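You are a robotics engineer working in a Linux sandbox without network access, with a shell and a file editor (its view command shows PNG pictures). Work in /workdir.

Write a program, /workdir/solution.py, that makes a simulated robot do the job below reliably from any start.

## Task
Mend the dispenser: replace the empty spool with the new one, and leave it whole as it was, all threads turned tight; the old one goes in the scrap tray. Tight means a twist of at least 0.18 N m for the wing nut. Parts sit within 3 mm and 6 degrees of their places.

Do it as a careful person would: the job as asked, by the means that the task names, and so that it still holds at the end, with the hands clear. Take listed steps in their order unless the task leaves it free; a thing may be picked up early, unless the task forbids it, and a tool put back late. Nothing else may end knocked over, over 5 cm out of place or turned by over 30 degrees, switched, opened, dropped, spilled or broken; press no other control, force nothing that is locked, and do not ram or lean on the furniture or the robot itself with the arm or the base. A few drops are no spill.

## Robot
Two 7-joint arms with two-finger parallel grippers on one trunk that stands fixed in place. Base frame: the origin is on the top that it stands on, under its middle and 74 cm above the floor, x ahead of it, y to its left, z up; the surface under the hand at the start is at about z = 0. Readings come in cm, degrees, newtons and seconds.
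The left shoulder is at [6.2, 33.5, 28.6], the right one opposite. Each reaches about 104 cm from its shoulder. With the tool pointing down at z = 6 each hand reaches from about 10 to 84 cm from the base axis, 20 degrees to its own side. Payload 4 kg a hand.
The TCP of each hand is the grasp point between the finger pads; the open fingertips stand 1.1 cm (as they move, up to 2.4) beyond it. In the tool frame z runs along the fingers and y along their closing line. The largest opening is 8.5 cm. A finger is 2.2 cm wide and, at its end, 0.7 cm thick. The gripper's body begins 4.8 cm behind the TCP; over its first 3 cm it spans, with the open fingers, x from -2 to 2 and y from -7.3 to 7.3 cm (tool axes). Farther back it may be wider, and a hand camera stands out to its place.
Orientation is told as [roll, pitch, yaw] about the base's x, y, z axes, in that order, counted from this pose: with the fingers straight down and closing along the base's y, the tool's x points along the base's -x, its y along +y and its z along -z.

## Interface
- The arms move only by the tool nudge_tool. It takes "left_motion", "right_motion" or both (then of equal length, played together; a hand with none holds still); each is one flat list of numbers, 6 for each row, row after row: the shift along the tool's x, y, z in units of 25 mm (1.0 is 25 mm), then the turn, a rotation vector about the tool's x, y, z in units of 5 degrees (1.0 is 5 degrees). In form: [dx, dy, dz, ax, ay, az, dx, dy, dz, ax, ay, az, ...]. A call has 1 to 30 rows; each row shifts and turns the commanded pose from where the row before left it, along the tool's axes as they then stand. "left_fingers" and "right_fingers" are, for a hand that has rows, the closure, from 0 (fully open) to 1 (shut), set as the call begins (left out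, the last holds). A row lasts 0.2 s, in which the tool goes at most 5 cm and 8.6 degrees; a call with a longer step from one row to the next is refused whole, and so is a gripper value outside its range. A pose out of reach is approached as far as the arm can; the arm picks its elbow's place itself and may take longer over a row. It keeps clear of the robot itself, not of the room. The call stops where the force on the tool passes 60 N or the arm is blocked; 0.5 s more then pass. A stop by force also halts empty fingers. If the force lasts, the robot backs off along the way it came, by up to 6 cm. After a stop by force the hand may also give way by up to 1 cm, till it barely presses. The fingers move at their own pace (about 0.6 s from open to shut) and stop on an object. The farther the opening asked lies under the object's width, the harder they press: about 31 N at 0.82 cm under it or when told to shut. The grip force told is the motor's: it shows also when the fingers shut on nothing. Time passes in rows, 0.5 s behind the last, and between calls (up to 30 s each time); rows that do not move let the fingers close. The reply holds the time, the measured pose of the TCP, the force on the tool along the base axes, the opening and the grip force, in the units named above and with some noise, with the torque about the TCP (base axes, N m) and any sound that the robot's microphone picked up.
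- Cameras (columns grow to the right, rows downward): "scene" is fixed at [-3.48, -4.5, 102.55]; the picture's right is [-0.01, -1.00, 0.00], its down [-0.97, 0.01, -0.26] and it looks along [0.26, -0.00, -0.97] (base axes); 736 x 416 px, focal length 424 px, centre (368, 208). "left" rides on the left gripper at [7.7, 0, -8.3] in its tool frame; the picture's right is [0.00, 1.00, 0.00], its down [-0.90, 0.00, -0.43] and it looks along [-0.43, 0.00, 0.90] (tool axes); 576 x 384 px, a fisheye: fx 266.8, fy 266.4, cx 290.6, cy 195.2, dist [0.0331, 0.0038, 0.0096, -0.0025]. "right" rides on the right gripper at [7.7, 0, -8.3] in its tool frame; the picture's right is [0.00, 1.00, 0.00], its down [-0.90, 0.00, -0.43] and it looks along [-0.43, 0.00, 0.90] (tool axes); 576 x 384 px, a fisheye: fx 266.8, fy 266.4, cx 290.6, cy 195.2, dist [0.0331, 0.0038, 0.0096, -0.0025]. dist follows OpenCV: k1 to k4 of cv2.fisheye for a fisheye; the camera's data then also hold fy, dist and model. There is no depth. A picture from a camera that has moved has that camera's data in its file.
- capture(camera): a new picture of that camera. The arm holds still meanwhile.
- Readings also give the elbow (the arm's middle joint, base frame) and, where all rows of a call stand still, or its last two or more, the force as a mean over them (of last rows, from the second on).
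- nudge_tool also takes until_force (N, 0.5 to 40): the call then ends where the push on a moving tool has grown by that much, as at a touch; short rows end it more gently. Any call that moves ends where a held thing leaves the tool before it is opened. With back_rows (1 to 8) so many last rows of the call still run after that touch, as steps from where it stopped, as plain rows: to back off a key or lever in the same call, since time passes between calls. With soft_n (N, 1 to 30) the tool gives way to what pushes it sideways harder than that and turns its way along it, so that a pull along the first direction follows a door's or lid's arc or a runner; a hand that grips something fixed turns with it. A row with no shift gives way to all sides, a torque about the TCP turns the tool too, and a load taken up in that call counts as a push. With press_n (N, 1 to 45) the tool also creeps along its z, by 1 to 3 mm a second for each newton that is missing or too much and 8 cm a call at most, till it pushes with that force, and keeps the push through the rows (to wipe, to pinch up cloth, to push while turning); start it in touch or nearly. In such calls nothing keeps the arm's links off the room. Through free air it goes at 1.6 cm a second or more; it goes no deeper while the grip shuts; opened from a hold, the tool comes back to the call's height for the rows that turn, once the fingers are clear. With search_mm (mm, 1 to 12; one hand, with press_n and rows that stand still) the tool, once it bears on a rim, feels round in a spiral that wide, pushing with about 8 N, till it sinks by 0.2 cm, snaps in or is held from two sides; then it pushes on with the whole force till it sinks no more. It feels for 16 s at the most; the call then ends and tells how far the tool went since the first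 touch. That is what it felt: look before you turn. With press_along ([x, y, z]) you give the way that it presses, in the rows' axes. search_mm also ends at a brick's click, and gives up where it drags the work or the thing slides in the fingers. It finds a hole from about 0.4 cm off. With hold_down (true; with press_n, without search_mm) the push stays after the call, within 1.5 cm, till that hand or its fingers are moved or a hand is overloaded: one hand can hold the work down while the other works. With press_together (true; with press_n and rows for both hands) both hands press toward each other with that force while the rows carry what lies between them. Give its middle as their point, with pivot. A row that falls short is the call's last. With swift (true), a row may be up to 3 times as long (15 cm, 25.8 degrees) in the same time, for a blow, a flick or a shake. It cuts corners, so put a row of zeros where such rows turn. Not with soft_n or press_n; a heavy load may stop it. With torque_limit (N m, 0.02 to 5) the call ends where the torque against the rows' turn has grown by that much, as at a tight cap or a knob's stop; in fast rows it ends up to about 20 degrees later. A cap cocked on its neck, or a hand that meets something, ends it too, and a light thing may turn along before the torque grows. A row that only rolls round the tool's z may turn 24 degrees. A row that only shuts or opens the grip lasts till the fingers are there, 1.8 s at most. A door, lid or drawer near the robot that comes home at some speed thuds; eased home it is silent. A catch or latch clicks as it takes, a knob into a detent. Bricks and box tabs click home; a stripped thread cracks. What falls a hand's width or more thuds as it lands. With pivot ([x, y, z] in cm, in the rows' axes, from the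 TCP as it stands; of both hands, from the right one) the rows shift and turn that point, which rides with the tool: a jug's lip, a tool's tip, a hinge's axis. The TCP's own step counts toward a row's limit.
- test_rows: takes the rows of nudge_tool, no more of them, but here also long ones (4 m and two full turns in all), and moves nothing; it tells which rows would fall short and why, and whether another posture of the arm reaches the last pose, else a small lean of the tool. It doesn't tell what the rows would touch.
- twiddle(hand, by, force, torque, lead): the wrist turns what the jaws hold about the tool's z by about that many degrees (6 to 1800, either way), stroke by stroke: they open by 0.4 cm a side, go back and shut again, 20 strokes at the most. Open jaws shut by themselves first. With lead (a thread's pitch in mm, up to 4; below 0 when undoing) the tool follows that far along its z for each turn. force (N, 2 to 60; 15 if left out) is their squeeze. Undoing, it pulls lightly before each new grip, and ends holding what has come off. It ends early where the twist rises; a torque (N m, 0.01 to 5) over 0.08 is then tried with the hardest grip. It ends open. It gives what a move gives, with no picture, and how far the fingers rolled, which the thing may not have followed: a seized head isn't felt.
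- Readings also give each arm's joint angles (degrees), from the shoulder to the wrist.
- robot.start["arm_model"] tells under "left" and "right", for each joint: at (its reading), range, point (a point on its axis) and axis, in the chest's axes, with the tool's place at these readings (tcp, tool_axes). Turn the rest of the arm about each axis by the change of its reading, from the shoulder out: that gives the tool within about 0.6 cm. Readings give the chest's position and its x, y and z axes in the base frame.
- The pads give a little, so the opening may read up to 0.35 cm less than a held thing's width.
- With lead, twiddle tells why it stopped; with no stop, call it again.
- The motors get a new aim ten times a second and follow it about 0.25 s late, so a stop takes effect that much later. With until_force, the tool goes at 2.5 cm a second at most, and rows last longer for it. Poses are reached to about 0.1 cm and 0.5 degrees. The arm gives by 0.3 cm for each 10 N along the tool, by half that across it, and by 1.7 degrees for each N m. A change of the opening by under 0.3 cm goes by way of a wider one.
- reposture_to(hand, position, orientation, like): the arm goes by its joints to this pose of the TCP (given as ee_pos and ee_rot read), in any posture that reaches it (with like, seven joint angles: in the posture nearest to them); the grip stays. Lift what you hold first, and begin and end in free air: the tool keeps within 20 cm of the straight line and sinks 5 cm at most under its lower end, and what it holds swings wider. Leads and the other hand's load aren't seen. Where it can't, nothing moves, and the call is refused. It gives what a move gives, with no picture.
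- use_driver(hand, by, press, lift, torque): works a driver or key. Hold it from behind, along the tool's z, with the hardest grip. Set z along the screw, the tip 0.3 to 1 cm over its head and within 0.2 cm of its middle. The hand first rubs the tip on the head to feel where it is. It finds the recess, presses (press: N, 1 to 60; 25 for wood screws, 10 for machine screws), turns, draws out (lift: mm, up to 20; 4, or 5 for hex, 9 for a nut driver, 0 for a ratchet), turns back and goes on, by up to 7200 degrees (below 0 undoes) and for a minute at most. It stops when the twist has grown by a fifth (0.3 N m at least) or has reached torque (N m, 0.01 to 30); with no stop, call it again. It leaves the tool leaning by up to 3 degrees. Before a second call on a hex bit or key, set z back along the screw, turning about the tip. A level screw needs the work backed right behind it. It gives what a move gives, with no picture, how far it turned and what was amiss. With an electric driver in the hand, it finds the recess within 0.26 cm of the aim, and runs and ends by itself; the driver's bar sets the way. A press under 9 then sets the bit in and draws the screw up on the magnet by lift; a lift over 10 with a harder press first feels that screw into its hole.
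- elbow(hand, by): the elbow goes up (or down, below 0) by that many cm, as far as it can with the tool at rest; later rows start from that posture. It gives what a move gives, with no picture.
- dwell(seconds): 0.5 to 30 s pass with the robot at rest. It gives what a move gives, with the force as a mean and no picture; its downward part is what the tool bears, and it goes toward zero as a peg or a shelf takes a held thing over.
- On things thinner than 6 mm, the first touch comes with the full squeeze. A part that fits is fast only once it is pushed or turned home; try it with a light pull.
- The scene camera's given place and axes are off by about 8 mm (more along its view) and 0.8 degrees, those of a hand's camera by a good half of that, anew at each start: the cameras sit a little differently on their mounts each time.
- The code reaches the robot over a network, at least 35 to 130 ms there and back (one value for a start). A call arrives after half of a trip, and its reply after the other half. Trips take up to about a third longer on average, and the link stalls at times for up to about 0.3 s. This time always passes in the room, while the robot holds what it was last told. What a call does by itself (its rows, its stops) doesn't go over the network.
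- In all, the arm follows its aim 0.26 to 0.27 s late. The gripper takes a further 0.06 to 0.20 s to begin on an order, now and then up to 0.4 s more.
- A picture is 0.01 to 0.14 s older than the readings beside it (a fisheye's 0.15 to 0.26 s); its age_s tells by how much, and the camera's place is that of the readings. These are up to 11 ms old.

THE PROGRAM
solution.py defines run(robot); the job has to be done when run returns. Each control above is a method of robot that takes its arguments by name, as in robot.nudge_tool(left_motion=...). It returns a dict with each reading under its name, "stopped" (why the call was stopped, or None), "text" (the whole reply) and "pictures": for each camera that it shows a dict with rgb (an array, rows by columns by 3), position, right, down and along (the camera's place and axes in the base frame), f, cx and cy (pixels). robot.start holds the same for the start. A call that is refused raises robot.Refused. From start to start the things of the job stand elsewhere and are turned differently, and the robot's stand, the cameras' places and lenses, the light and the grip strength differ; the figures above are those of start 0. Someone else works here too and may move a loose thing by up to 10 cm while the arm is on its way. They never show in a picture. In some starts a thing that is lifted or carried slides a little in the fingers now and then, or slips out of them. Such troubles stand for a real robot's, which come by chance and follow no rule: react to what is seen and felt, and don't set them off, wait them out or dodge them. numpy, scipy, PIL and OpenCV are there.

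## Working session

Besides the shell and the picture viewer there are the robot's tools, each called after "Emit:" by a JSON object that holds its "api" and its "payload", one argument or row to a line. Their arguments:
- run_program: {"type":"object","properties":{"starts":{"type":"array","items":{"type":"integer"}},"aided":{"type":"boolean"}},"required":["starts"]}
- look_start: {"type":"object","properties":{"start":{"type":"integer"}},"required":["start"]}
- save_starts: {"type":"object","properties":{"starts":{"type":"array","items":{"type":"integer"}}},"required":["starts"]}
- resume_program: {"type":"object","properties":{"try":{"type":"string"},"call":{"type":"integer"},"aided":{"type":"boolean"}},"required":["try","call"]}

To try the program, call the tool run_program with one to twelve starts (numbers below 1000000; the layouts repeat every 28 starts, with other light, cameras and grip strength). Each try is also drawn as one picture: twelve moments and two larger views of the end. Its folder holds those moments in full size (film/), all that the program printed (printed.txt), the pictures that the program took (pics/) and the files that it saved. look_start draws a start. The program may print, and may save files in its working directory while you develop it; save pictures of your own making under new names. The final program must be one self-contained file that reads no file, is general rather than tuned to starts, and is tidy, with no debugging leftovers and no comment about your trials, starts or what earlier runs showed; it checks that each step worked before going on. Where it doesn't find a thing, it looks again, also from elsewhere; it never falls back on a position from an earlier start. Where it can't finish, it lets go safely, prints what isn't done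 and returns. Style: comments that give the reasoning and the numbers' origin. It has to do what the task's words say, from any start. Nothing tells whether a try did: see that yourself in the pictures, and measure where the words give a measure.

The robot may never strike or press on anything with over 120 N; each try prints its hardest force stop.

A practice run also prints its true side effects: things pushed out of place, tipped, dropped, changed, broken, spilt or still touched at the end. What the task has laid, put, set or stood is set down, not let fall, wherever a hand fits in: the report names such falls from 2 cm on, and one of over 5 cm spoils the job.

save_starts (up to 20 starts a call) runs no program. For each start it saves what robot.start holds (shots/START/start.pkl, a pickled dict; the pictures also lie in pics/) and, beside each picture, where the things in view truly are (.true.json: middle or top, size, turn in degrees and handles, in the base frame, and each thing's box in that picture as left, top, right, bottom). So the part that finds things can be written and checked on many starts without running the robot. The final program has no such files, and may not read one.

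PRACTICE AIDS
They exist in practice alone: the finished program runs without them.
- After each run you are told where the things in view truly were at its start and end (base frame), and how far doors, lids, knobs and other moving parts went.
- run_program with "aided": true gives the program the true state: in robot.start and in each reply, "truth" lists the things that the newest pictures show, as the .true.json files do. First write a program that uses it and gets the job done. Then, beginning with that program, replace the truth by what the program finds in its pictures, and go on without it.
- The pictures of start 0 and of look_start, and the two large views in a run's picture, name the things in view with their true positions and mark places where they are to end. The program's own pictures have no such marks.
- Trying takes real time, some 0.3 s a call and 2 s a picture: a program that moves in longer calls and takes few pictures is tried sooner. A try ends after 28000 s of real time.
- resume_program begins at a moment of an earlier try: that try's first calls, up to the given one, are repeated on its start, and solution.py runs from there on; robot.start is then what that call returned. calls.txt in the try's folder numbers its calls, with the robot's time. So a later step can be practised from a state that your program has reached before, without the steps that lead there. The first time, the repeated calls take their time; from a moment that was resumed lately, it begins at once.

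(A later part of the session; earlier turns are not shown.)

View /tmp/m0.png

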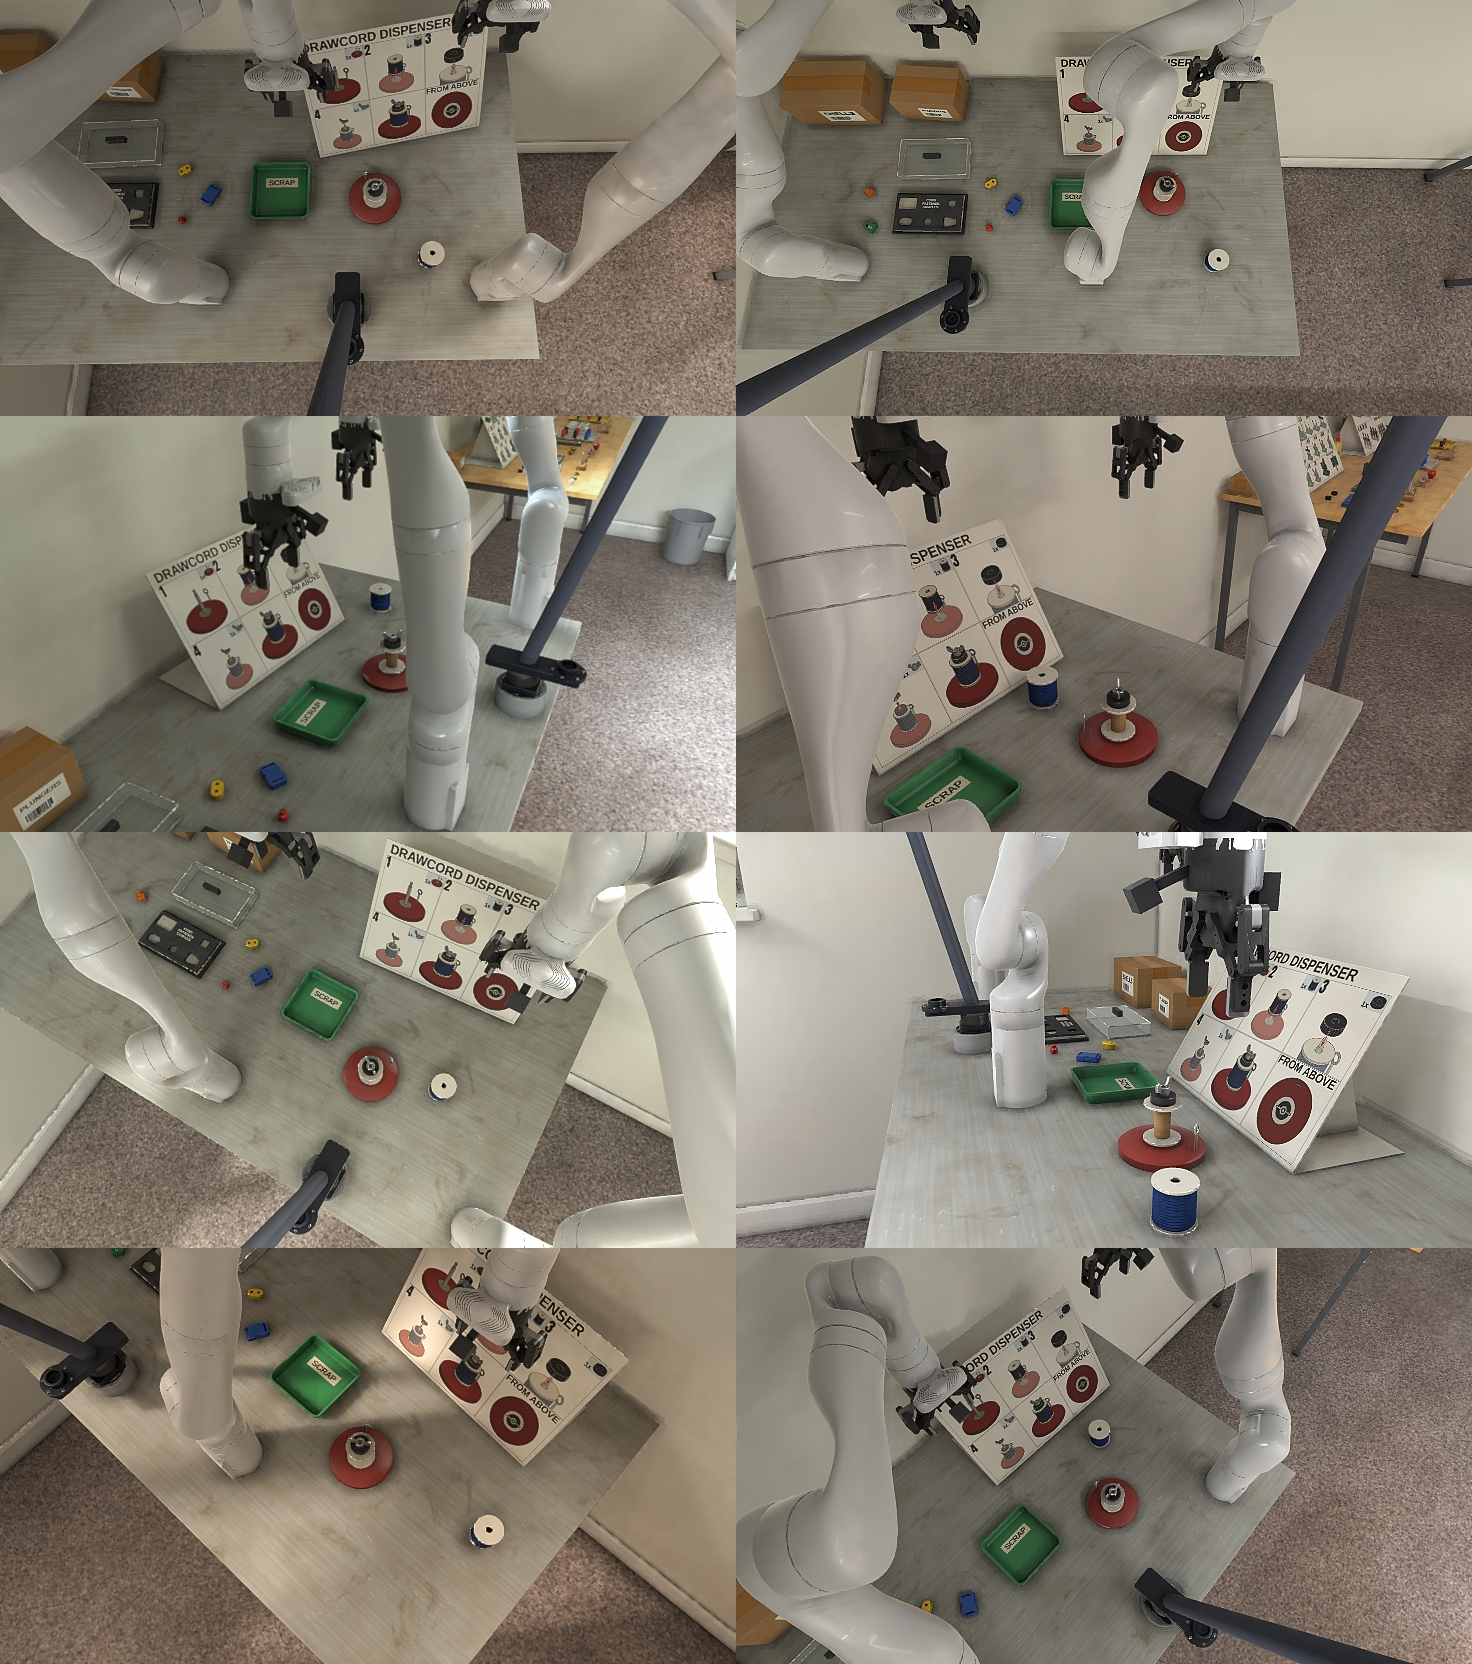

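```bash
cd /workdir; python3 -c "
import json,pickle
for s in range(40):
    T={}
    for c in ['scene','left','right']:
        for x in json.load(open(f'shots/{s}/pics/000_{c}.true.json'))['things']:
            if 'centre' in x: T[x['name']]=x
    d=pickle.load(open(f'shots/{s}/start.pkl','rb'))
    f=lambda n:(T[n]['centre'][:2]+[int(T[n]['yaw'])]) if n in T else None
    print(s,'foot',f('dispenser foot'),'sp',f('spool'),'tray',f('scrap tray'),'leaf',f('leaflet'),'L',[round(v) for v in d['left_ee_pos']],round(d['left_ee_rot'][2]),'R',[round(v) for v in d['right_ee_pos']],round(d['right_ee_rot'][2]), T['spool']['size'] if 'spool' in T else None)
"
```

```text
0 foot [26.6, -6.3, -65] sp [12.0, -19.1, -33] tray [28.5, 17.0, -90] leaf [51.1, -11.2, -79] L [37, 8, 33] 0 R [47, -27, 34] 0 [5.6, 5.3, 5.8]
1 foot [27.3, -52.7, -127] sp [7.9, -66.4, 134] tray None leaf [48.7, -44.8, -89] L [54, -1, 32] 0 R [44, -61, 31] 0 [5.6, 5.3, 5.8]
2 foot [27.1, 3.1, -141] sp [41.8, -21.9, -97] tray [33.5, 22.0, -90] leaf [59.4, 7.5, -98] L [39, 24, 32] 0 R [44, -14, 34] 0 [5.6, 5.3, 5.8]
3 foot [22.9, -13.2, -53] sp [40.0, -13.8, -118] tray [33.5, 12.0, -90] leaf [56.2, -5.8, -91] L [46, 4, 38] 0 R [46, -51, 29] 0 [5.6, 5.3, 5.8]
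4 foot [24.8, 2.8, -123] sp [29.7, -13.2, 98] tray [33.5, 22.0, -90] leaf [60.9, 0.1, -86] L [44, 31, 36] 0 R [44, -14, 35] 0 [5.6, 5.3, 5.8]
5 foot [23.3, -58.6, -139] sp [18.3, -75.7, 116] tray None leaf [46.6, -48.6, -87] L [46, -6, 38] 0 R [21, -78, 28] 0 [5.6, 5.3, 5.8]
6 foot [21.9, -52.1, -61] sp [26.3, -80.2, 171] tray None leaf [53.8, -57.7, -95] L [46, -6, 38] 0 R [40, -62, 34] 0 [5.6, 5.3, 5.8]
7 foot [24.1, -10.2, -92] sp [38.6, -21.6, 123] tray [33.5, 12.0, -90] leaf [58.0, -15.6, -93] L [54, 4, 30] 0 R [50, -39, 34] 0 [5.6, 5.3, 5.8]
8 foot [29.3, -52.0, -75] sp [13.3, -63.6, -112] tray None leaf [51.2, -59.3, -91] L [46, -4, 38] 0 R [41, -57, 36] 0 [5.6, 5.3, 5.8]
9 foot [20.8, -6.0, -155] sp [39.0, -11.5, 1] tray [33.5, 12.0, -90] leaf [58.2, -20.6, -84] L [37, 8, 38] 0 R [47, -27, 32] 0 [5.6, 5.3, 5.8]
10 foot [34.6, -44.4, -78] sp [24.1, -60.6, 101] tray [28.5, -28.0, -90] leaf [56.0, -52.6, -90] L [46, 0, 38] 0 R [37, -46, 33] 0 [5.6, 5.3, 5.8]
11 foot [19.3, -11.4, -136] sp [36.3, -16.3, 76] tray [33.5, 12.0, -90] leaf [56.7, -19.2, -87] L [46, 5, 38] 0 R [47, -41, 34] 0 [5.6, 5.3, 5.8]
12 foot [34.4, -14.0, -86] sp [20.9, -19.5, -90] tray [33.5, 12.0, -90] leaf [56.3, -14.6, -85] L [45, 7, 37] 0 R [46, -42, 32] 0 [5.6, 5.3, 5.8]
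13 foot [22.1, -56.0, -100] sp [24.6, -75.9, 52] tray None leaf None L [46, -5, 37] 0 R [17, -66, 32] 0 [5.6, 5.3, 5.8]
14 foot [20.8, -53.7, -95] sp [25.7, -69.4, -106] tray None leaf None L [46, -3, 38] 0 R [17, -66, 33] 0 [5.6, 5.3, 5.8]
15 foot [22.8, -47.5, -132] sp [13.4, -63.2, -151] tray [23.5, -28.0, -90] leaf [49.4, -45.8, -96] L [46, 0, 38] 0 R [41, -48, 36] 0 [5.6, 5.3, 5.8]
16 foot [23.7, -48.8, -158] sp [37.8, -66.4, -75] tray [33.5, -28.0, -90] leaf [55.0, -54.3, -82] L [45, -8, 36] 0 R [46, -48, 29] 0 [5.6, 5.3, 5.8]
17 foot [23.6, -5.1, -78] sp [26.3, -20.6, 9] tray [33.5, 12.0, -90] leaf [60.7, 2.0, -92] L [54, 8, 29] 0 R [43, -33, 30] 0 [5.6, 5.3, 5.8]
18 foot [24.7, -46.6, -127] sp [25.1, -65.1, 7] tray None leaf [53.9, -54.1, -94] L [46, -4, 38] 0 R [44, -53, 33] 0 [5.6, 5.3, 5.8]
19 foot [23.7, -5.2, -67] sp [34.8, -20.0, 156] tray [33.5, 12.0, -90] leaf [52.9, -21.6, -96] L [45, 11, 30] 0 R [45, -31, 36] 0 [5.6, 5.3, 5.8]
20 foot [30.2, -47.8, -111] sp [19.1, -63.6, 157] tray [28.5, -28.0, -90] leaf [53.9, -51.8, -99] L [54, -4, 28] 0 R [39, -49, 30] 0 [5.6, 5.3, 5.8]
21 foot [26.0, -43.7, -91] sp [24.9, -63.0, 27] tray [28.5, -23.0, -90] leaf [56.3, -31.5, -93] L [54, -3, 29] 0 R [41, -47, 37] 0 [5.6, 5.3, 5.8]
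22 foot [37.6, -16.3, -112] sp [21.6, -16.7, -102] tray [33.5, 12.0, -90] leaf [59.7, -13.5, -93] L [46, 4, 38] 0 R [46, -42, 37] 0 [5.6, 5.3, 5.8]
23 foot [26.2, -3.1, -141] sp [32.4, -18.4, -73] tray [33.5, 22.0, -90] leaf [61.4, 3.5, -92] L [36, 10, 38] 0 R [46, -28, 34] 0 [5.6, 5.3, 5.8]
24 foot [17.2, -55.8, -84] sp [31.9, -75.1, 28] tray None leaf None L [46, -2, 37] 0 R [7, -68, 37] 0 [5.6, 5.3, 5.8]
25 foot [39.0, -12.2, -63] sp [23.2, -2.5, -58] tray [33.5, 12.0, -90] leaf [60.9, -7.0, -88] L [45, 8, 37] 0 R [32, -19, 38] 0 [5.6, 5.3, 5.8]
26 foot [28.9, -56.7, -55] sp [11.5, -74.0, 124] tray None leaf None L [46, -4, 37] 0 R [17, -66, 36] 0 [5.6, 5.3, 5.8]
27 foot [31.7, -48.3, -109] sp [34.2, -66.3, -139] tray [28.5, -23.0, -90] leaf [55.8, -49.3, -92] L [45, -7, 38] 0 R [36, -51, 38] 0 [5.6, 5.3, 5.8]
28 foot [26.6, -6.3, -65] sp [12.0, -19.1, -33] tray [28.5, 17.0, -90] leaf [51.1, -11.2, -79] L [36, 9, 35] 0 R [47, -28, 32] 0 [5.6, 5.3, 5.8]
29 foot [27.3, -52.7, -127] sp [7.9, -66.4, 134] tray [23.5, -28.0, -90] leaf [48.7, -44.8, -89] L [37, -7, 37] 0 R [40, -50, 30] 0 [5.6, 5.3, 5.8]
30 foot [27.1, 3.1, -141] sp [41.8, -21.9, -97] tray [33.5, 22.0, -90] leaf [59.4, 7.5, -98] L [39, 25, 38] 0 R [44, -14, 30] 0 [5.6, 5.3, 5.8]
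31 foot [22.9, -13.2, -53] sp [40.0, -13.8, -118] tray [33.5, 12.0, -90] leaf [56.2, -5.8, -91] L [54, 5, 30] 0 R [44, -45, 30] 0 [5.6, 5.3, 5.8]
32 foot [24.8, 2.8, -123] sp [29.7, -13.2, 98] tray [33.5, 22.0, -90] leaf [60.9, 0.2, -86] L [45, 30, 27] 0 R [44, -14, 30] 0 [5.6, 5.3, 5.8]
33 foot [23.3, -58.6, -139] sp [18.3, -75.7, 116] tray None leaf [46.6, -48.6, -87] L [46, -2, 38] 0 R [17, -66, 33] 0 [5.6, 5.3, 5.8]
34 foot [21.9, -52.1, -61] sp [26.3, -80.2, 171] tray [28.5, -33.0, -90] leaf [53.8, -57.7, -95] L [46, -7, 38] 0 R [40, -49, 38] 0 [5.6, 5.3, 5.8]
35 foot [24.1, -10.2, -92] sp [38.6, -21.6, 123] tray [33.5, 12.0, -90] leaf [58.0, -15.6, -93] L [54, 2, 28] 0 R [44, -32, 31] 0 [5.6, 5.3, 5.8]
36 foot [29.3, -52.0, -75] sp [13.3, -63.6, -112] tray None leaf [51.2, -59.3, -91] L [46, -2, 36] 0 R [40, -60, 36] 0 [5.6, 5.3, 5.8]
37 foot [20.8, -6.0, -155] sp [39.0, -11.5, 1] tray [33.5, 12.0, -90] leaf [58.2, -20.6, -84] L [37, 9, 35] 0 R [44, -31, 27] 0 [5.6, 5.3, 5.8]
38 foot [34.6, -44.4, -78] sp [24.1, -60.6, 101] tray [28.5, -28.0, -90] leaf [56.0, -52.6, -90] L [46, -4, 38] 0 R [41, -47, 31] 0 [5.6, 5.3, 5.8]
39 foot [19.3, -11.4, -136] sp [36.3, -16.3, 76] tray [33.5, 12.0, -90] leaf [56.7, -19.2, -87] L [54, 2, 29] 0 R [46, -38, 34] 0 [5.6, 5.3, 5.8]
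```

View /tmp/m1.png

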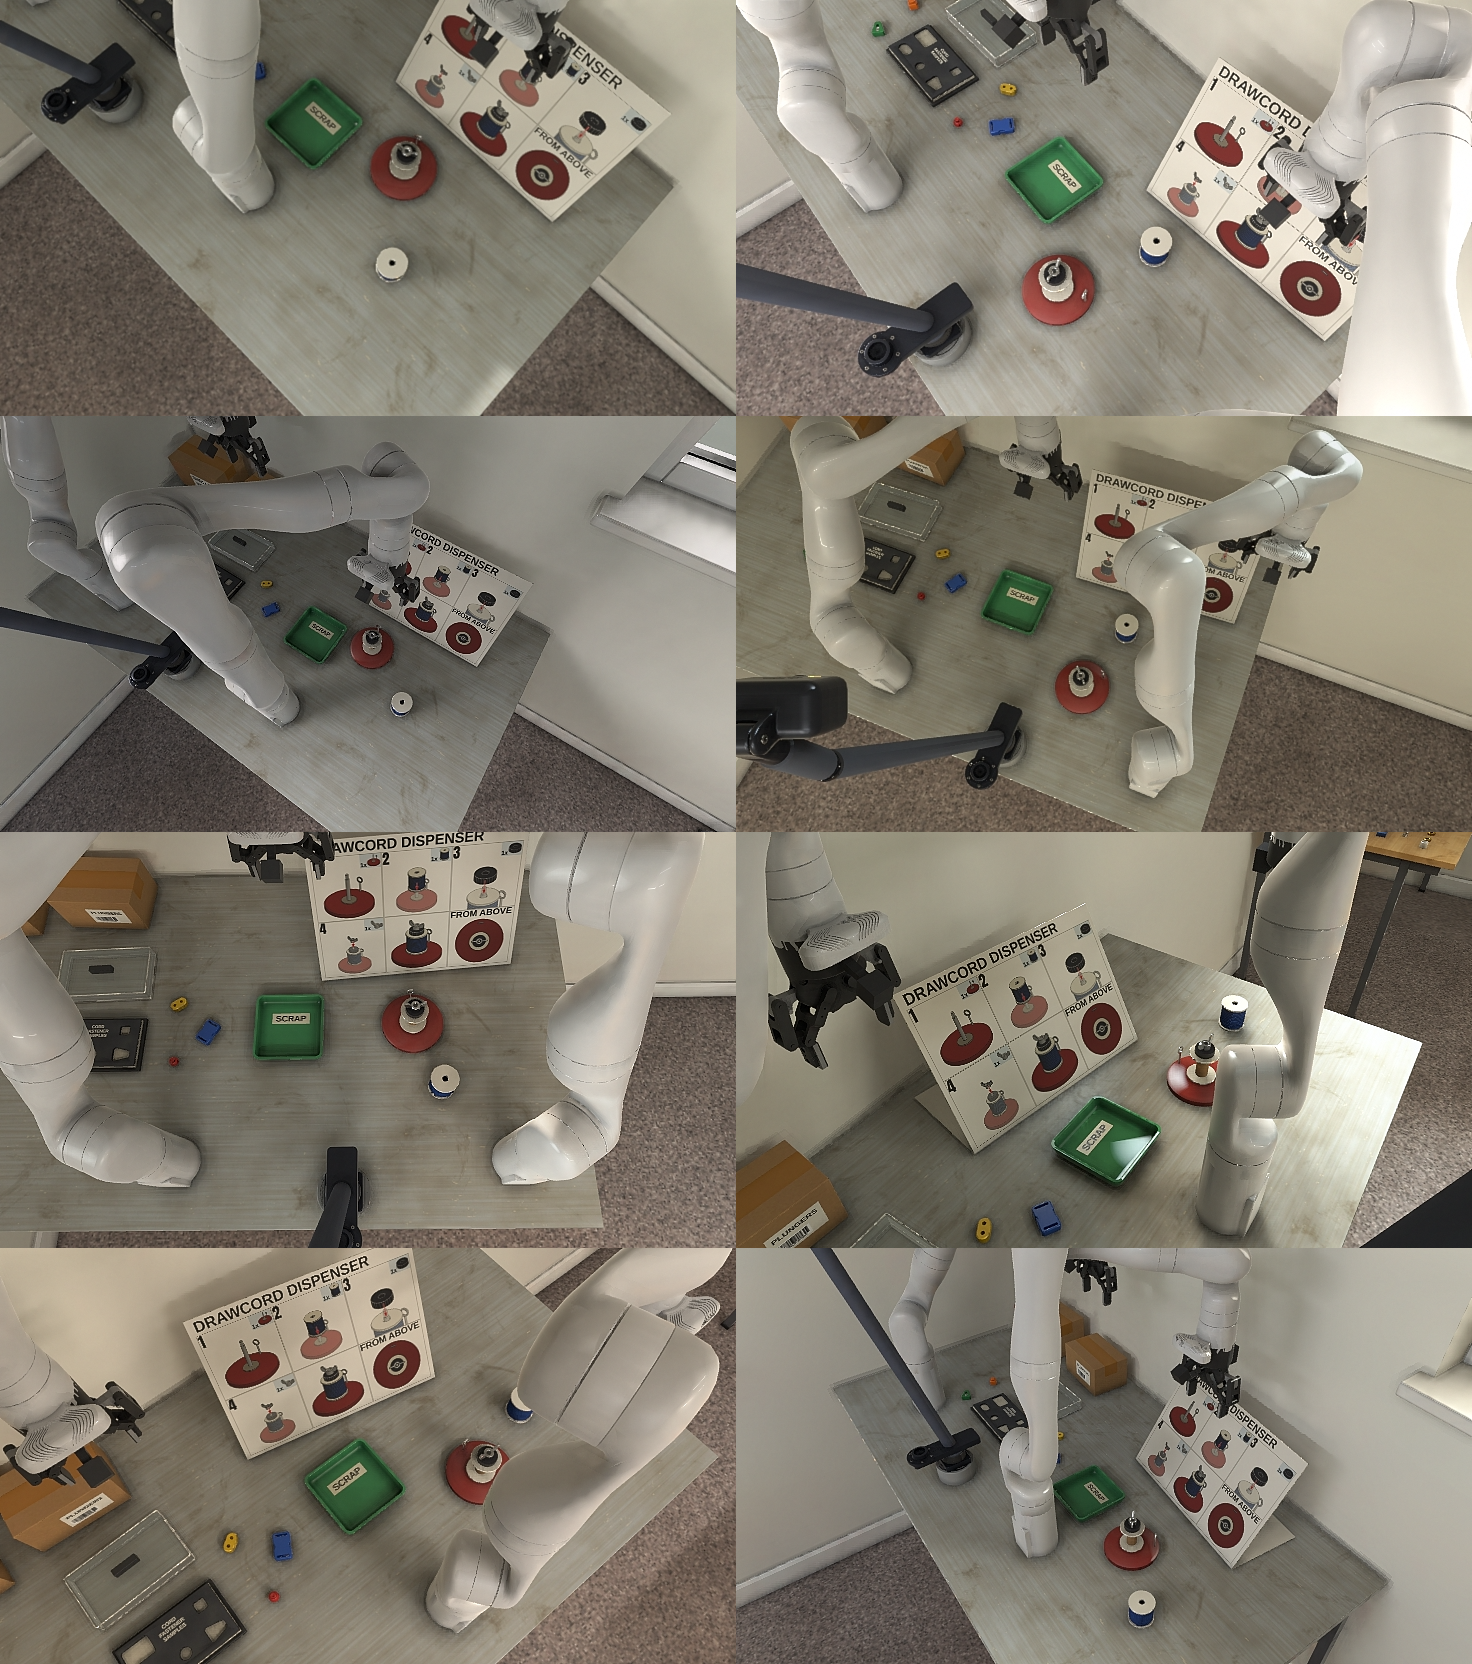

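```bash
mkdir -p /workdir/dev; cd /workdir; cat > dev/base.py <<'EOF'
import math, pickle
import numpy as np, cv2
from scipy.spatial.transform import Rotation as Rot
R0 = np.diag([-1.0, 1.0, -1.0])
def rot_of(rpy): return Rot.from_euler('xyz', rpy, degrees=True).as_matrix() @ R0
def down(yaw, pitch=0, roll=0): return rot_of([roll, pitch, yaw])
class Arm:
    def __init__(s, robot, side):
        s.robot, s.side = robot, side
        s.r = robot.start
    def __getitem__(s, k): return s.r[s.side + '_' + k]
    @property
    def p(s): return np.array(s['ee_pos'], float)
    @property
    def R(s): return rot_of(s['ee_rot'])
    def rows(s, p, R, step=4.0, turn=8.0, p0=None, R0_=None):
        p0 = s.p if p0 is None else p0; Ra = s.R if R0_ is None else R0_
        rv = Rot.from_matrix(Ra.T @ R).as_rotvec()
        n = max(1, math.ceil(np.linalg.norm(p - p0) / step), math.ceil(np.degrees(np.linalg.norm(rv)) / turn))
        out = []
        for i in range(n):
            Ri = Ra @ Rot.from_rotvec(rv * i / n).as_matrix()
            out.append(list(Ri.T @ (p - p0) / n / 2.5) + list(np.degrees(rv) / n / 5))
        return out
    def nudge(s, rows, fingers=None, **kw):
        for i in range(0, len(rows), 30):
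            a = {s.side + '_motion': [float(v) for r in rows[i:i+30] for v in r]}
            if fingers is not None: a[s.side + '_fingers'] = float(fingers)
            s.r = s.robot.nudge_tool(**a, **kw)
            if s.r['stopped']: break
        return s.r
    def go(s, p, R=None, step=4.0, turn=8.0, **kw):
        p = np.array(p, float); R = s.R if R is None else R
        return s.nudge(s.rows(p, R, step, turn), **kw)
    def show(s, tag=''):
        print(tag, 't', s.r['clock'], 'p', s['ee_pos'], 'rot', s['ee_rot'], 'F', s['force'], 'T', s['torque'], 'gap', s['finger_gap'], 'gf', s['finger_force'], 'q', s['joint angles'], 'stop', s.r['stopped'])
    def look(s):
        s.r = s.robot.capture(camera=s.side)
        return s.r['pictures'][s.side]
def truth(r, name):
    for t in r['truth']:
        if t['name'] == name and 'centre' in t: return t
EOF
cat > dev/e1.py <<'EOF'
def run(robot):
    a = Arm(robot, 'right')
    print(robot.start['truth'])
    c = np.array(truth(robot.start, 'dispenser foot')['centre'])
    a.go([c[0], c[1], 30], down(0)); a.show(); print(a.r['text'], a.r.keys(), a.r['pictures'].keys())
    a.look(); print(a.r['text']); print(a.r['truth'])
    a.go([c[0]+8, c[1], 30], down(0, -35)); a.show(); a.look()
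    a.go([c[0], c[1], 20], down(0)); a.show(); a.look()
    a.go([c[0], c[1], 15], down(0)); a.show(); a.look()
    a.go([c[0], c[1], 15], down(-65)); a.show(); a.look()
    a.go([c[0], c[1], 15], down(25)); a.show(); a.look()
    a.go([c[0], c[1], 15], down(90)); a.show(); a.look()
    a.go([c[0], c[1]-6, 15], down(90)); a.show(); a.look()
    a.go([c[0], c[1]-9, 9], down(90, -30)); a.show(); a.look()
    a.go([c[0], c[1]-6, 15], down(90)); a.show()
    a.go([c[0], c[1], 25], down(0)); a.show()
EOF
cat dev/base.py dev/e1.py > solution.py
```

```text
(no output)
```

Emit:
{"api": "run_program", "payload": {
  "starts": [0],
  "aided": true
}}

```text
start 0: the program crashed; ended at 2 s after 2 calls; force stops 0; side effects: none; picture: runs/003_start0/film.png
truly, at the start (base frame, cm): dispenser foot middle [26.6, -6.3, 4.9], turned -65.0 degrees; spool middle [12.0, -19.1, 2.9], turned -33.0 degrees; brake disc middle [26.6, -6.3, 8.5], turned -65.0 degrees; wing nut middle [26.6, -6.3, 10.2], turned -65.0 degrees; empty spool middle [26.6, -6.3, 5.0], turned -65.0 degrees; scrap tray top [28.5, 17.0, 0.4], turned -90.0 degrees; leaflet middle [51.1, -11.2, 13.3], turned -79.0 degrees; scrap tray middle [28.5, 17.0, 1.3], turned -90.0 degrees; strap buckle middle [28.0, 34.5, 0.7], turned -30.0 degrees
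truly, at the end (base frame, cm): dispenser foot middle [26.6, -6.3, 4.9], turned -65.0 degrees; spool middle [12.0, -19.1, 2.9], turned -33.0 degrees; brake disc middle [26.6, -6.3, 8.5], turned -65.0 degrees; wing nut middle [26.6, -6.3, 10.2], turned -65.0 degrees; empty spool middle [26.6, -6.3, 5.0], turned -65.0 degrees; scrap tray top [28.5, 17.0, 0.4], turned -90.0 degrees; leaflet middle [51.1, -11.2, 13.3], turned -79.0 degrees; scrap tray middle [28.5, 17.0, 1.3], turned -90.0 degrees; strap buckle middle [28.0, 34.5, 0.7], turned -30.0 degrees
 'clock', 'left_ee_pos', 'left_ee_rot', 'left_force', 'left_torque', 'left_finger_gap', 'left_finger_force', 'left_joint angles', 'left_elbow', 'right_ee_pos', 'right_ee_rot', 'right_force', 'right_torque', 'right_finger_gap', 'right_finger_force', 'right_joint angles', 'right_elbow', "right joints allow a turn about the tool's z of", 'chest position', 'chest axes', 'truth', 'pictures']) dict_keys([])
taken
[{'name': 'dispenser foot', 'centre': [26.6, -6.3, 4.9], 'size': [13.0, 13.0, 9.8], 'yaw': -65.0, 'tilt': 0, 'foot_top_z': [0.0, 9.8]}, {'name': 'spool', 'centre': [12.0, -19.1, 2.9], 'size': [5.6, 5.3, 5.8], 'yaw': -33.0, 'tilt': 0, 'foot_top_z': [0.0, 5.8]}, {'name': 'brake disc', 'centre': [26.6, -6.3, 8.5], 'size': [3.8, 3.6, 1.2], 'yaw': -65.0, 'tilt': 0, 'foot_top_z': [7.9, 9.1]}, {'name': 'wing nut', 'centre': [26.6, -6.3, 10.2], 'size': [4.4, 1.7, 2.2], 'yaw': -65.0, 'tilt': 0, 'foot_top_z': [9.1, 11.3]}, {'name': 'empty spool', 'centre': [26.6, -6.3, 5.0], 'size': [5.6, 5.3, 5.8], 'yaw': -65.0, 'tilt': 0, 'foot_top_z': [2.1, 7.9]}, {'name': 'scrap tray', 'top': [28.5, 17.0, 0.4], 'size': [12.8, 12.8], 'yaw': -90.0}, {'name': 'leaflet', 'centre': [51.1, -11.2, 13.3], 'size': [42.0, 19.3, 26.5], 'yaw': -79.0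, 'tilt': 0, 'foot_top_z': [0.0, 26.5]}, {'name': 'scrap tray', 'centre': [28.5, 17.0, 1.3], 'size': [14.0, 14.0, 2.5], 'yaw': -90.0, 'tilt': 0, 'foot_top_z': [0.0, 2.5]}, {'name': 'strap buckle', 'centre': [28.0, 34.5, 0.7], 'size': [5.0, 3.2, 1.3], 'yaw': -30.0, 'tilt': 0, 'foot_top_z': [0.0, 1.3]}]
Traceback (most recent call last):
  File "solution.py", line 49, in run
    a.go([c[0]+8, c[1], 30], down(0, -35)); a.show(); a.look()
    ~~~~^^^^^^^^^^^^^^^^^^^^^^^^^^^^^^^^^^
  File "solution.py", line 34, in go
    return s.nudge(s.rows(p, R, step, turn), **kw)
                   ~~~~~~^^^^^^^^^^^^^^^^^^
  File "solution.py", line 17, in rows
    p0 = s.p if p0 is None else p0; Ra = s.R if R0_ is None else R0_
         ^^^
  File "solution.py", line 13, in p
    def p(s): return np.array(s['ee_pos'], float)
                              ~^^^^^^^^^^
  File "solution.py", line 11, in __getitem__
    def __getitem__(s, k): return s.r[s.side + '_' + k]
                                  ~~~^^^^^^^^^^^^^^^^^^
KeyError: 'right_ee_pos'
```

```bash
cd /workdir; python3 - <<'EOF'
s=open('dev/base.py').read()
s=s.replace("""        s.r = s.robot.capture(camera=s.side)
        return s.r['pictures'][s.side]""","""        s.c = s.robot.capture(camera=s.side)
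        return s.c['pictures'][s.side]""")
open('dev/base.py','w').write(s)
s=open('dev/e1.py').read()
s=s.replace("    print(robot.start['truth'])\n","").replace("print(a.r['text']); print(a.r['truth'])","print(a.c.keys())")
open('dev/e1.py','w').write(s)
EOF
cat dev/base.py dev/e1.py > solution.py; ls runs/003_start0 runs/003_start0/*/; cat runs/003_start0/calls.txt
```

```text
runs/003_start0:
calls.txt
film
film.png
pics
printed.txt
solution.py

runs/003_start0/film/:
00_0s.png
01_0s.png
02_0s.png
03_0s.png
04_0s.png
05_0s.png
06_2s.png
07_2s.png
08_2s.png
09_2s.png
10_2s.png
11_2s.png

runs/003_start0/pics/:
000_left.json
000_left.png
000_right.json
000_right.png
000_scene.json
000_scene.png
002_right.json
002_right.png
1 2.2 s nudge_tool
2 2.4 s capture
```

Emit:
{"api": "run_program", "payload": {
  "starts": [0],
  "aided": true
}}

```text
start 0: the program ran to its end; ended at 23 s after 20 calls; force stops 0; side effects: none; picture: runs/004_start0/film.png
truly, at the start (base frame, cm): dispenser foot middle [26.6, -6.3, 4.9], turned -65.0 degrees; spool middle [12.0, -19.1, 2.9], turned -33.0 degrees; brake disc middle [26.6, -6.3, 8.5], turned -65.0 degrees; wing nut middle [26.6, -6.3, 10.2], turned -65.0 degrees; empty spool middle [26.6, -6.3, 5.0], turned -65.0 degrees; scrap tray top [28.5, 17.0, 0.4], turned -90.0 degrees; leaflet middle [51.1, -11.2, 13.3], turned -79.0 degrees; scrap tray middle [28.5, 17.0, 1.3], turned -90.0 degrees; strap buckle middle [28.0, 34.5, 0.7], turned -30.0 degrees
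truly, at the end (base frame, cm): dispenser foot middle [26.6, -6.3, 4.9], turned -65.0 degrees; spool middle [12.0, -19.1, 2.9], turned -33.0 degrees; brake disc middle [26.6, -6.3, 8.5], turned -65.0 degrees; wing nut middle [26.6, -6.3, 10.2], turned -65.0 degrees; empty spool middle [26.6, -6.3, 5.0], turned -65.0 degrees; scrap tray top [28.5, 17.0, 0.4], turned -90.0 degrees; leaflet middle [51.1, -11.2, 13.3], turned -79.0 degrees; scrap tray middle [28.5, 17.0, 1.3], turned -90.0 degrees; strap buckle middle [28.0, 34.5, 0.7], turned -30.0 degrees
, 0.0, -0.01]
right_finger_gap: 8.53
right_finger_force: 0.0
right_joint angles: [-8.2, 20.5, -80.0, 101.1, 21.1, 76.3, 103.5]
right_elbow: [19.67, -36.03, 68.17]
right joints allow a turn about the tool's z of: [300.0, -120.0]
chest position: [-0.02, 0.01, 28.57]
chest axes: [[1.0, 0.0, 0.0], [0.0, 1.0, 0.0], [0.0, 0.0, 1.0]] dict_keys(['stopped', 'text', 'clock', 'left_ee_pos', 'left_ee_rot', 'left_force', 'left_torque', 'left_finger_gap', 'left_finger_force', 'left_joint angles', 'left_elbow', 'right_ee_pos', 'right_ee_rot', 'right_force', 'right_torque', 'right_finger_gap', 'right_finger_force', 'right_joint angles', 'right_elbow', "right joints allow a turn about the tool's z of", 'chest position', 'chest axes', 'truth', 'pictures']) dict_keys([])
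dict_keys(['stopped', 'text', 'taken', 'truth', 'pictures'])
 t 4.1 p [34.7, -6.2, 30.17] rot [-0.1, -34.9, 0.3] F [0.4, -0.1, 0.4] T [-0.01, -0.01, 0.0] gap 8.53 gf 0.0 q [3.5, 8.9, -70.4, 115.3, 49.4, 60.6, 82.4] stop None
 t 6.0 p [26.46, -6.22, 20.03] rot [0.2, 0.0, 0.0] F [0.1, -0.9, 0.0] T [0.04, 0.05, 0.01] gap 8.53 gf 0.1 q [-0.4, 28.9, -73.4, 113.7, 31.8, 61.2, 92.5] stop None
 t 7.2 p [26.64, -6.21, 14.96] rot [0.1, 0.1, 0.0] F [1.0, -1.1, 0.2] T [0.0, 0.0, 0.02] gap 8.53 gf 0.1 q [5.3, 33.1, -66.4, 118.4, 38.2, 53.7, 87.2] stop None
 t 9.8 p [26.63, -6.29, 15.05] rot [-0.2, -0.1, -65.0] F [0.0, -0.6, -0.2] T [0.0, -0.01, -0.03] gap 8.53 gf 0.1 q [15.7, 24.4, -47.9, 118.5, 24.6, 47.6, 36.9] stop None
 t 13.0 p [26.7, -6.31, 14.89] rot [0.3, -0.3, 25.1] F [0.1, -0.3, -1.3] T [0.03, -0.01, 0.03] gap 8.53 gf 0.2 q [2.5, 37.3, -72.9, 118.7, 43.6, 57.0, 106.6] stop None
 t 15.6 p [26.59, -6.37, 15.02] rot [0.1, 0.5, 90.0] F [-0.4, -0.5, 0.1] T [0.02, 0.02, -0.02] gap 8.53 gf 0.1 q [0.9, 50.0, -86.9, 118.0, 54.1, 70.7, 158.7] stop None
 t 16.8 p [26.56, -12.23, 15.01] rot [-0.2, -0.2, 89.8] F [0.5, 0.3, 0.1] T [0.03, 0.03, 0.03] gap 8.53 gf 0.1 q [-11.0, 48.9, -92.6, 126.0, 53.9, 68.8, 160.8] stop None
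 t 18.7 p [26.72, -14.71, 10.03] rot [0.1, -24.7, 90.2] F [1.0, 0.3, 0.4] T [0.04, -0.02, 0.03] gap 8.53 gf 0.1 q [-37.5, 55.0, -86.6, 144.8, 77.9, 36.1, 164.1] stop None
 t 20.3 p [26.6, -12.33, 14.99] rot [0.0, -0.4, 89.7] F [-0.6, -0.1, -0.5] T [-0.02, 0.01, 0.04] gap 8.53 gf 0.1 q [-11.8, 44.7, -89.1, 126.0, 51.2, 64.4, 164.9] stop None
 t 23.4 p [26.5, -6.24, 25.05] rot [-0.2, 0.0, -0.1] F [0.9, 0.4, -0.6] T [-0.03, 0.01, 0.02] gap 8.53 gf 0.1 q [-2.4, 21.3, -71.9, 107.6, 22.1, 67.3, 102.7] stop None
```

```bash
cd /workdir; cat > dev/mont.py <<'EOF'
import sys, glob
from PIL import Image, ImageDraw
def mont(files, out, cols=2, scale=1.0, crop=None):
    ims=[Image.open(f).convert('RGB') for f in files]
    if crop: ims=[i.crop(crop) for i in ims]
    ims=[i.resize((int(i.width*scale),int(i.height*scale)),Image.LANCZOS) for i in ims]
    w=max(i.width for i in ims);h=max(i.height for i in ims)
    m=Image.new('RGB',(w*cols,h*((len(ims)+cols-1)//cols)))
    for k,i in enumerate(ims):
        ImageDraw.Draw(i).text((3,3),'/'.join(files[k].split('/')[-3:]).replace('pics/',''),fill=(255,255,0))
        m.paste(i,((k%cols)*w,(k//cols)*h))
    m.save(out)
if __name__=='__main__':
    cols=int(sys.argv[1]); scale=float(sys.argv[2])
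    mont(sys.argv[3:],'/tmp/m.png',cols,scale)
EOF
ls runs/004_start0/pics; python3 dev/mont.py 2 1.3 $(ls runs/004_start0/pics/*right.png | tail -n +2)
```

```text
000_left.json
000_left.png
000_right.json
000_right.png
000_scene.json
000_scene.png
002_right.json
002_right.png
004_right.json
004_right.png
007_right.json
007_right.png
009_right.json
009_right.png
011_right.json
011_right.png
014_right.json
014_right.png
016_right.json
016_right.png
018_right.json
018_right.png
021_right.json
021_right.png
```

View /tmp/m.png

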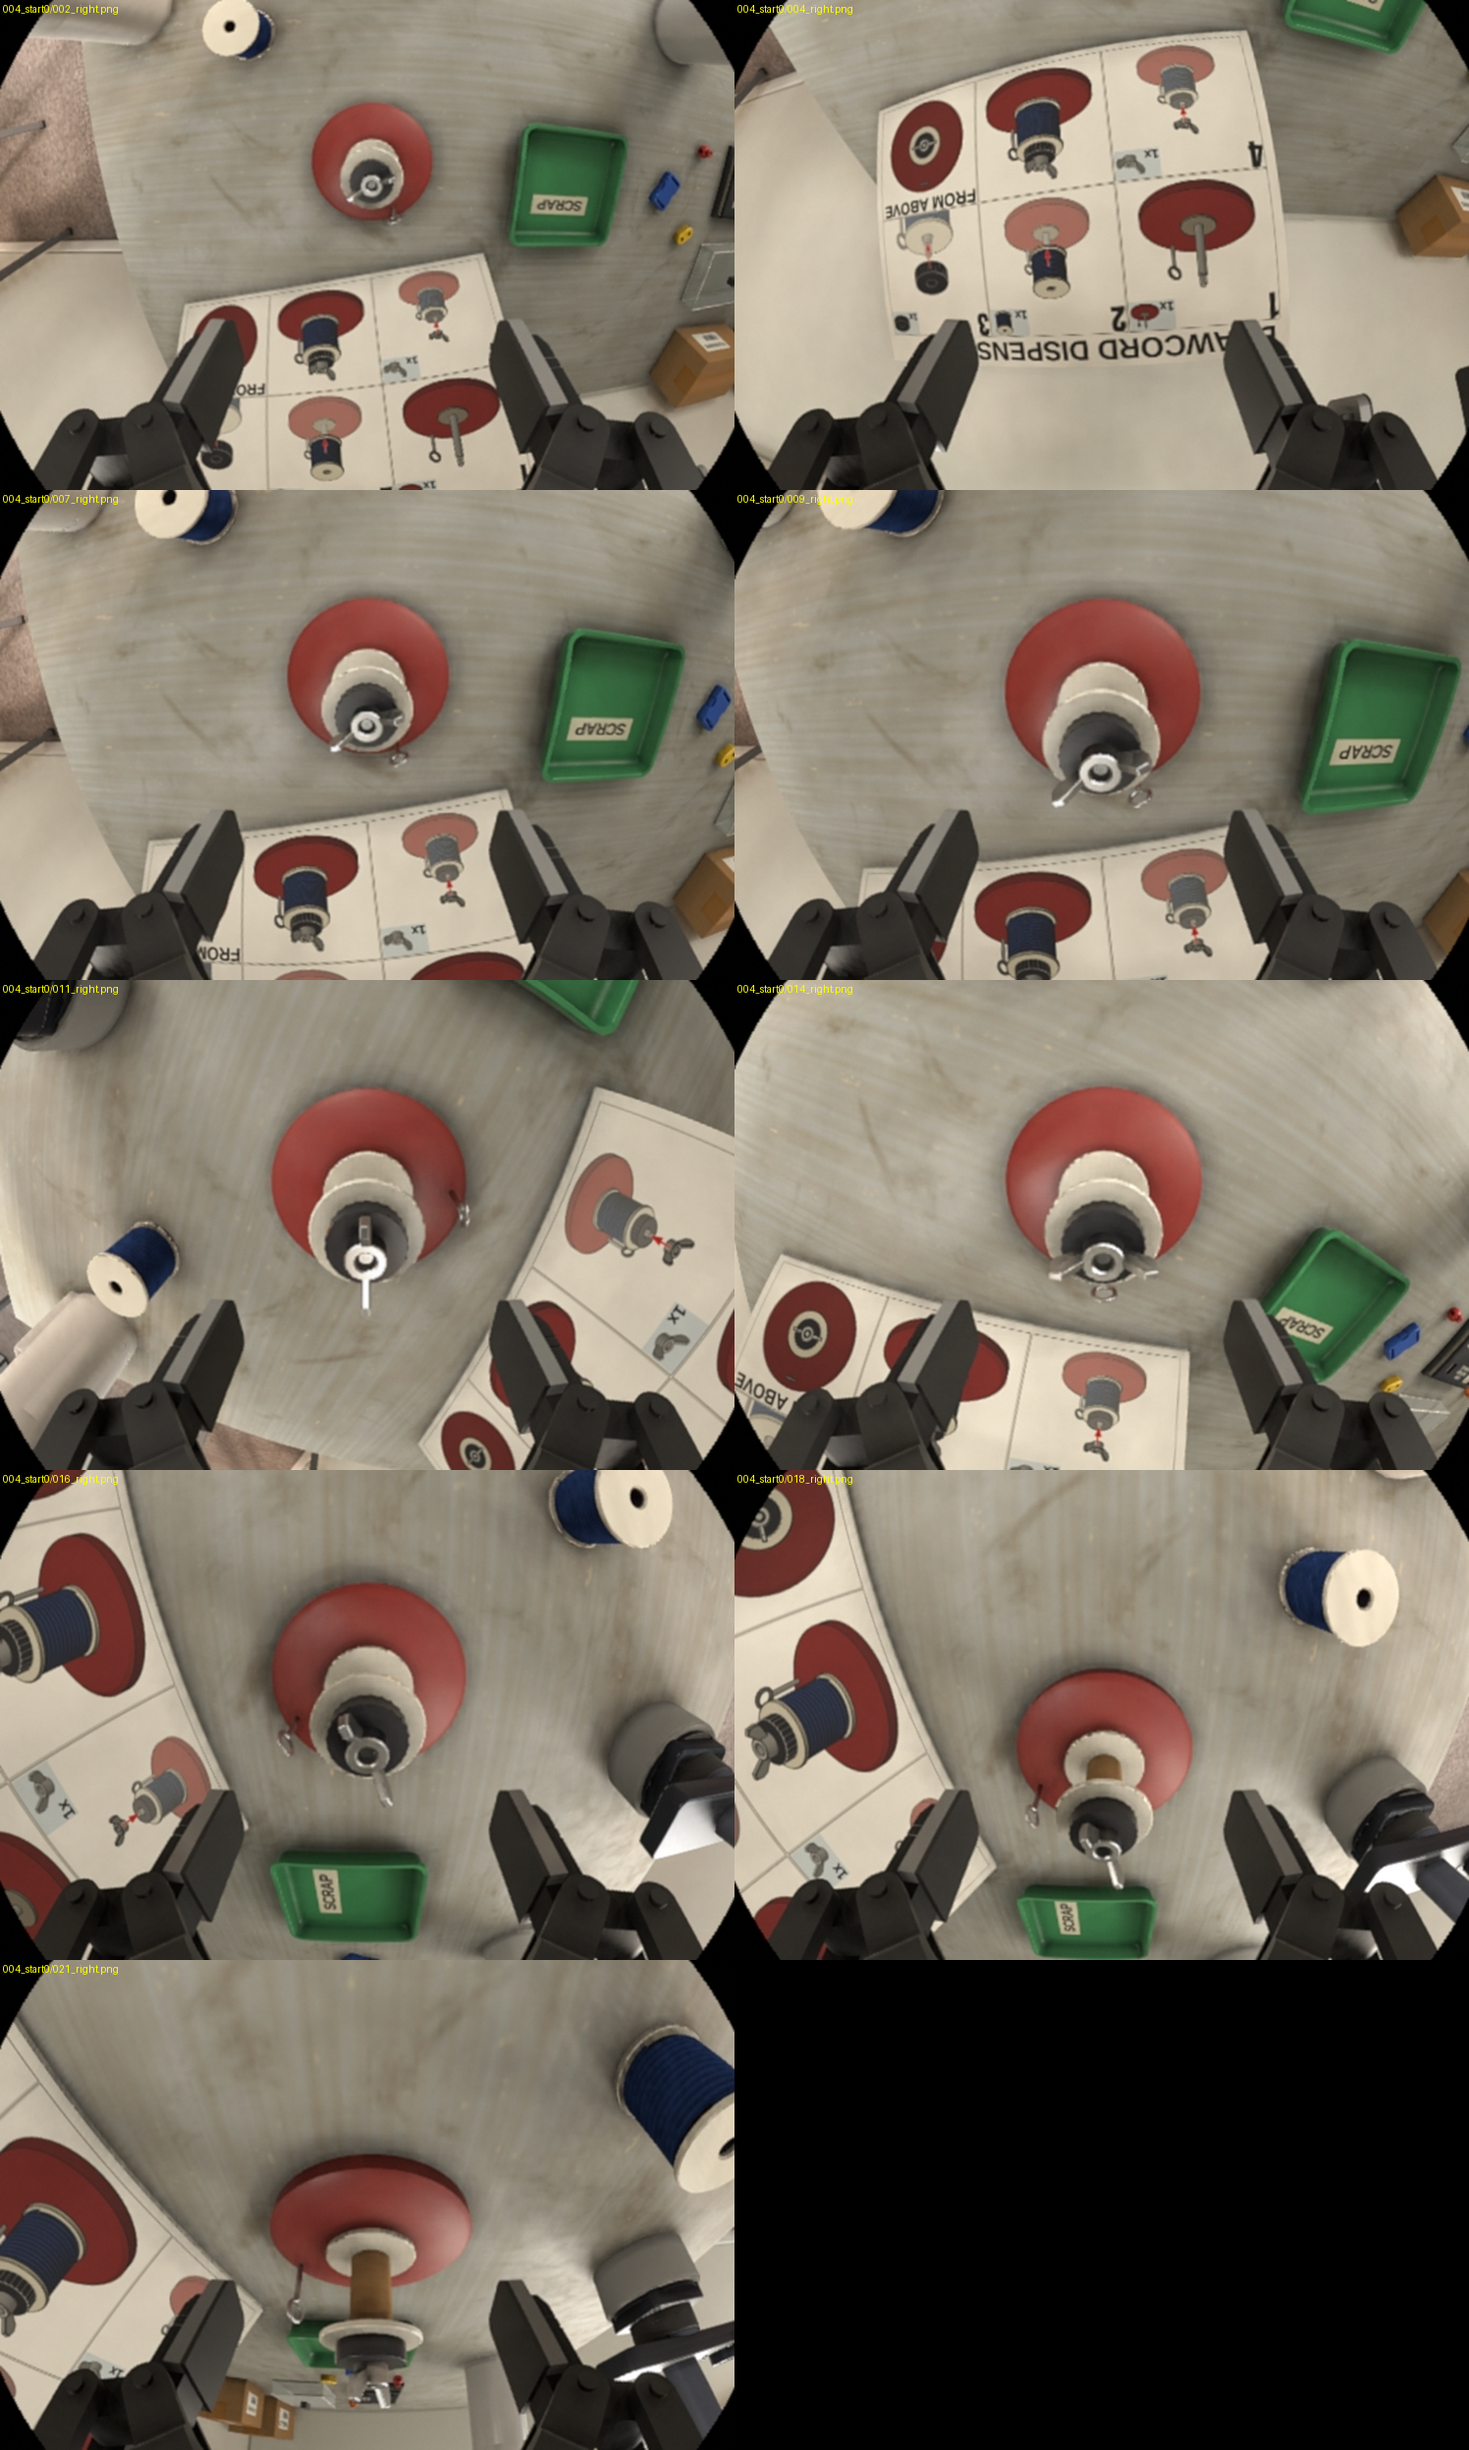

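```bash
cd /workdir; python3 - <<'EOF'
from PIL import Image
a=Image.open('runs/004_start0/pics/004_right.png').rotate(180).crop((120,80,480,370)).resize((1080,870),Image.LANCZOS)
b=Image.open('runs/004_start0/pics/021_right.png').crop((200,140,380,370)).resize((680,870),Image.LANCZOS)
m=Image.new('RGB',(1760,870));m.paste(a,(0,0));m.paste(b,(1080,0));m.save('/tmp/m.png')
EOF
```

```text
(no output)
```

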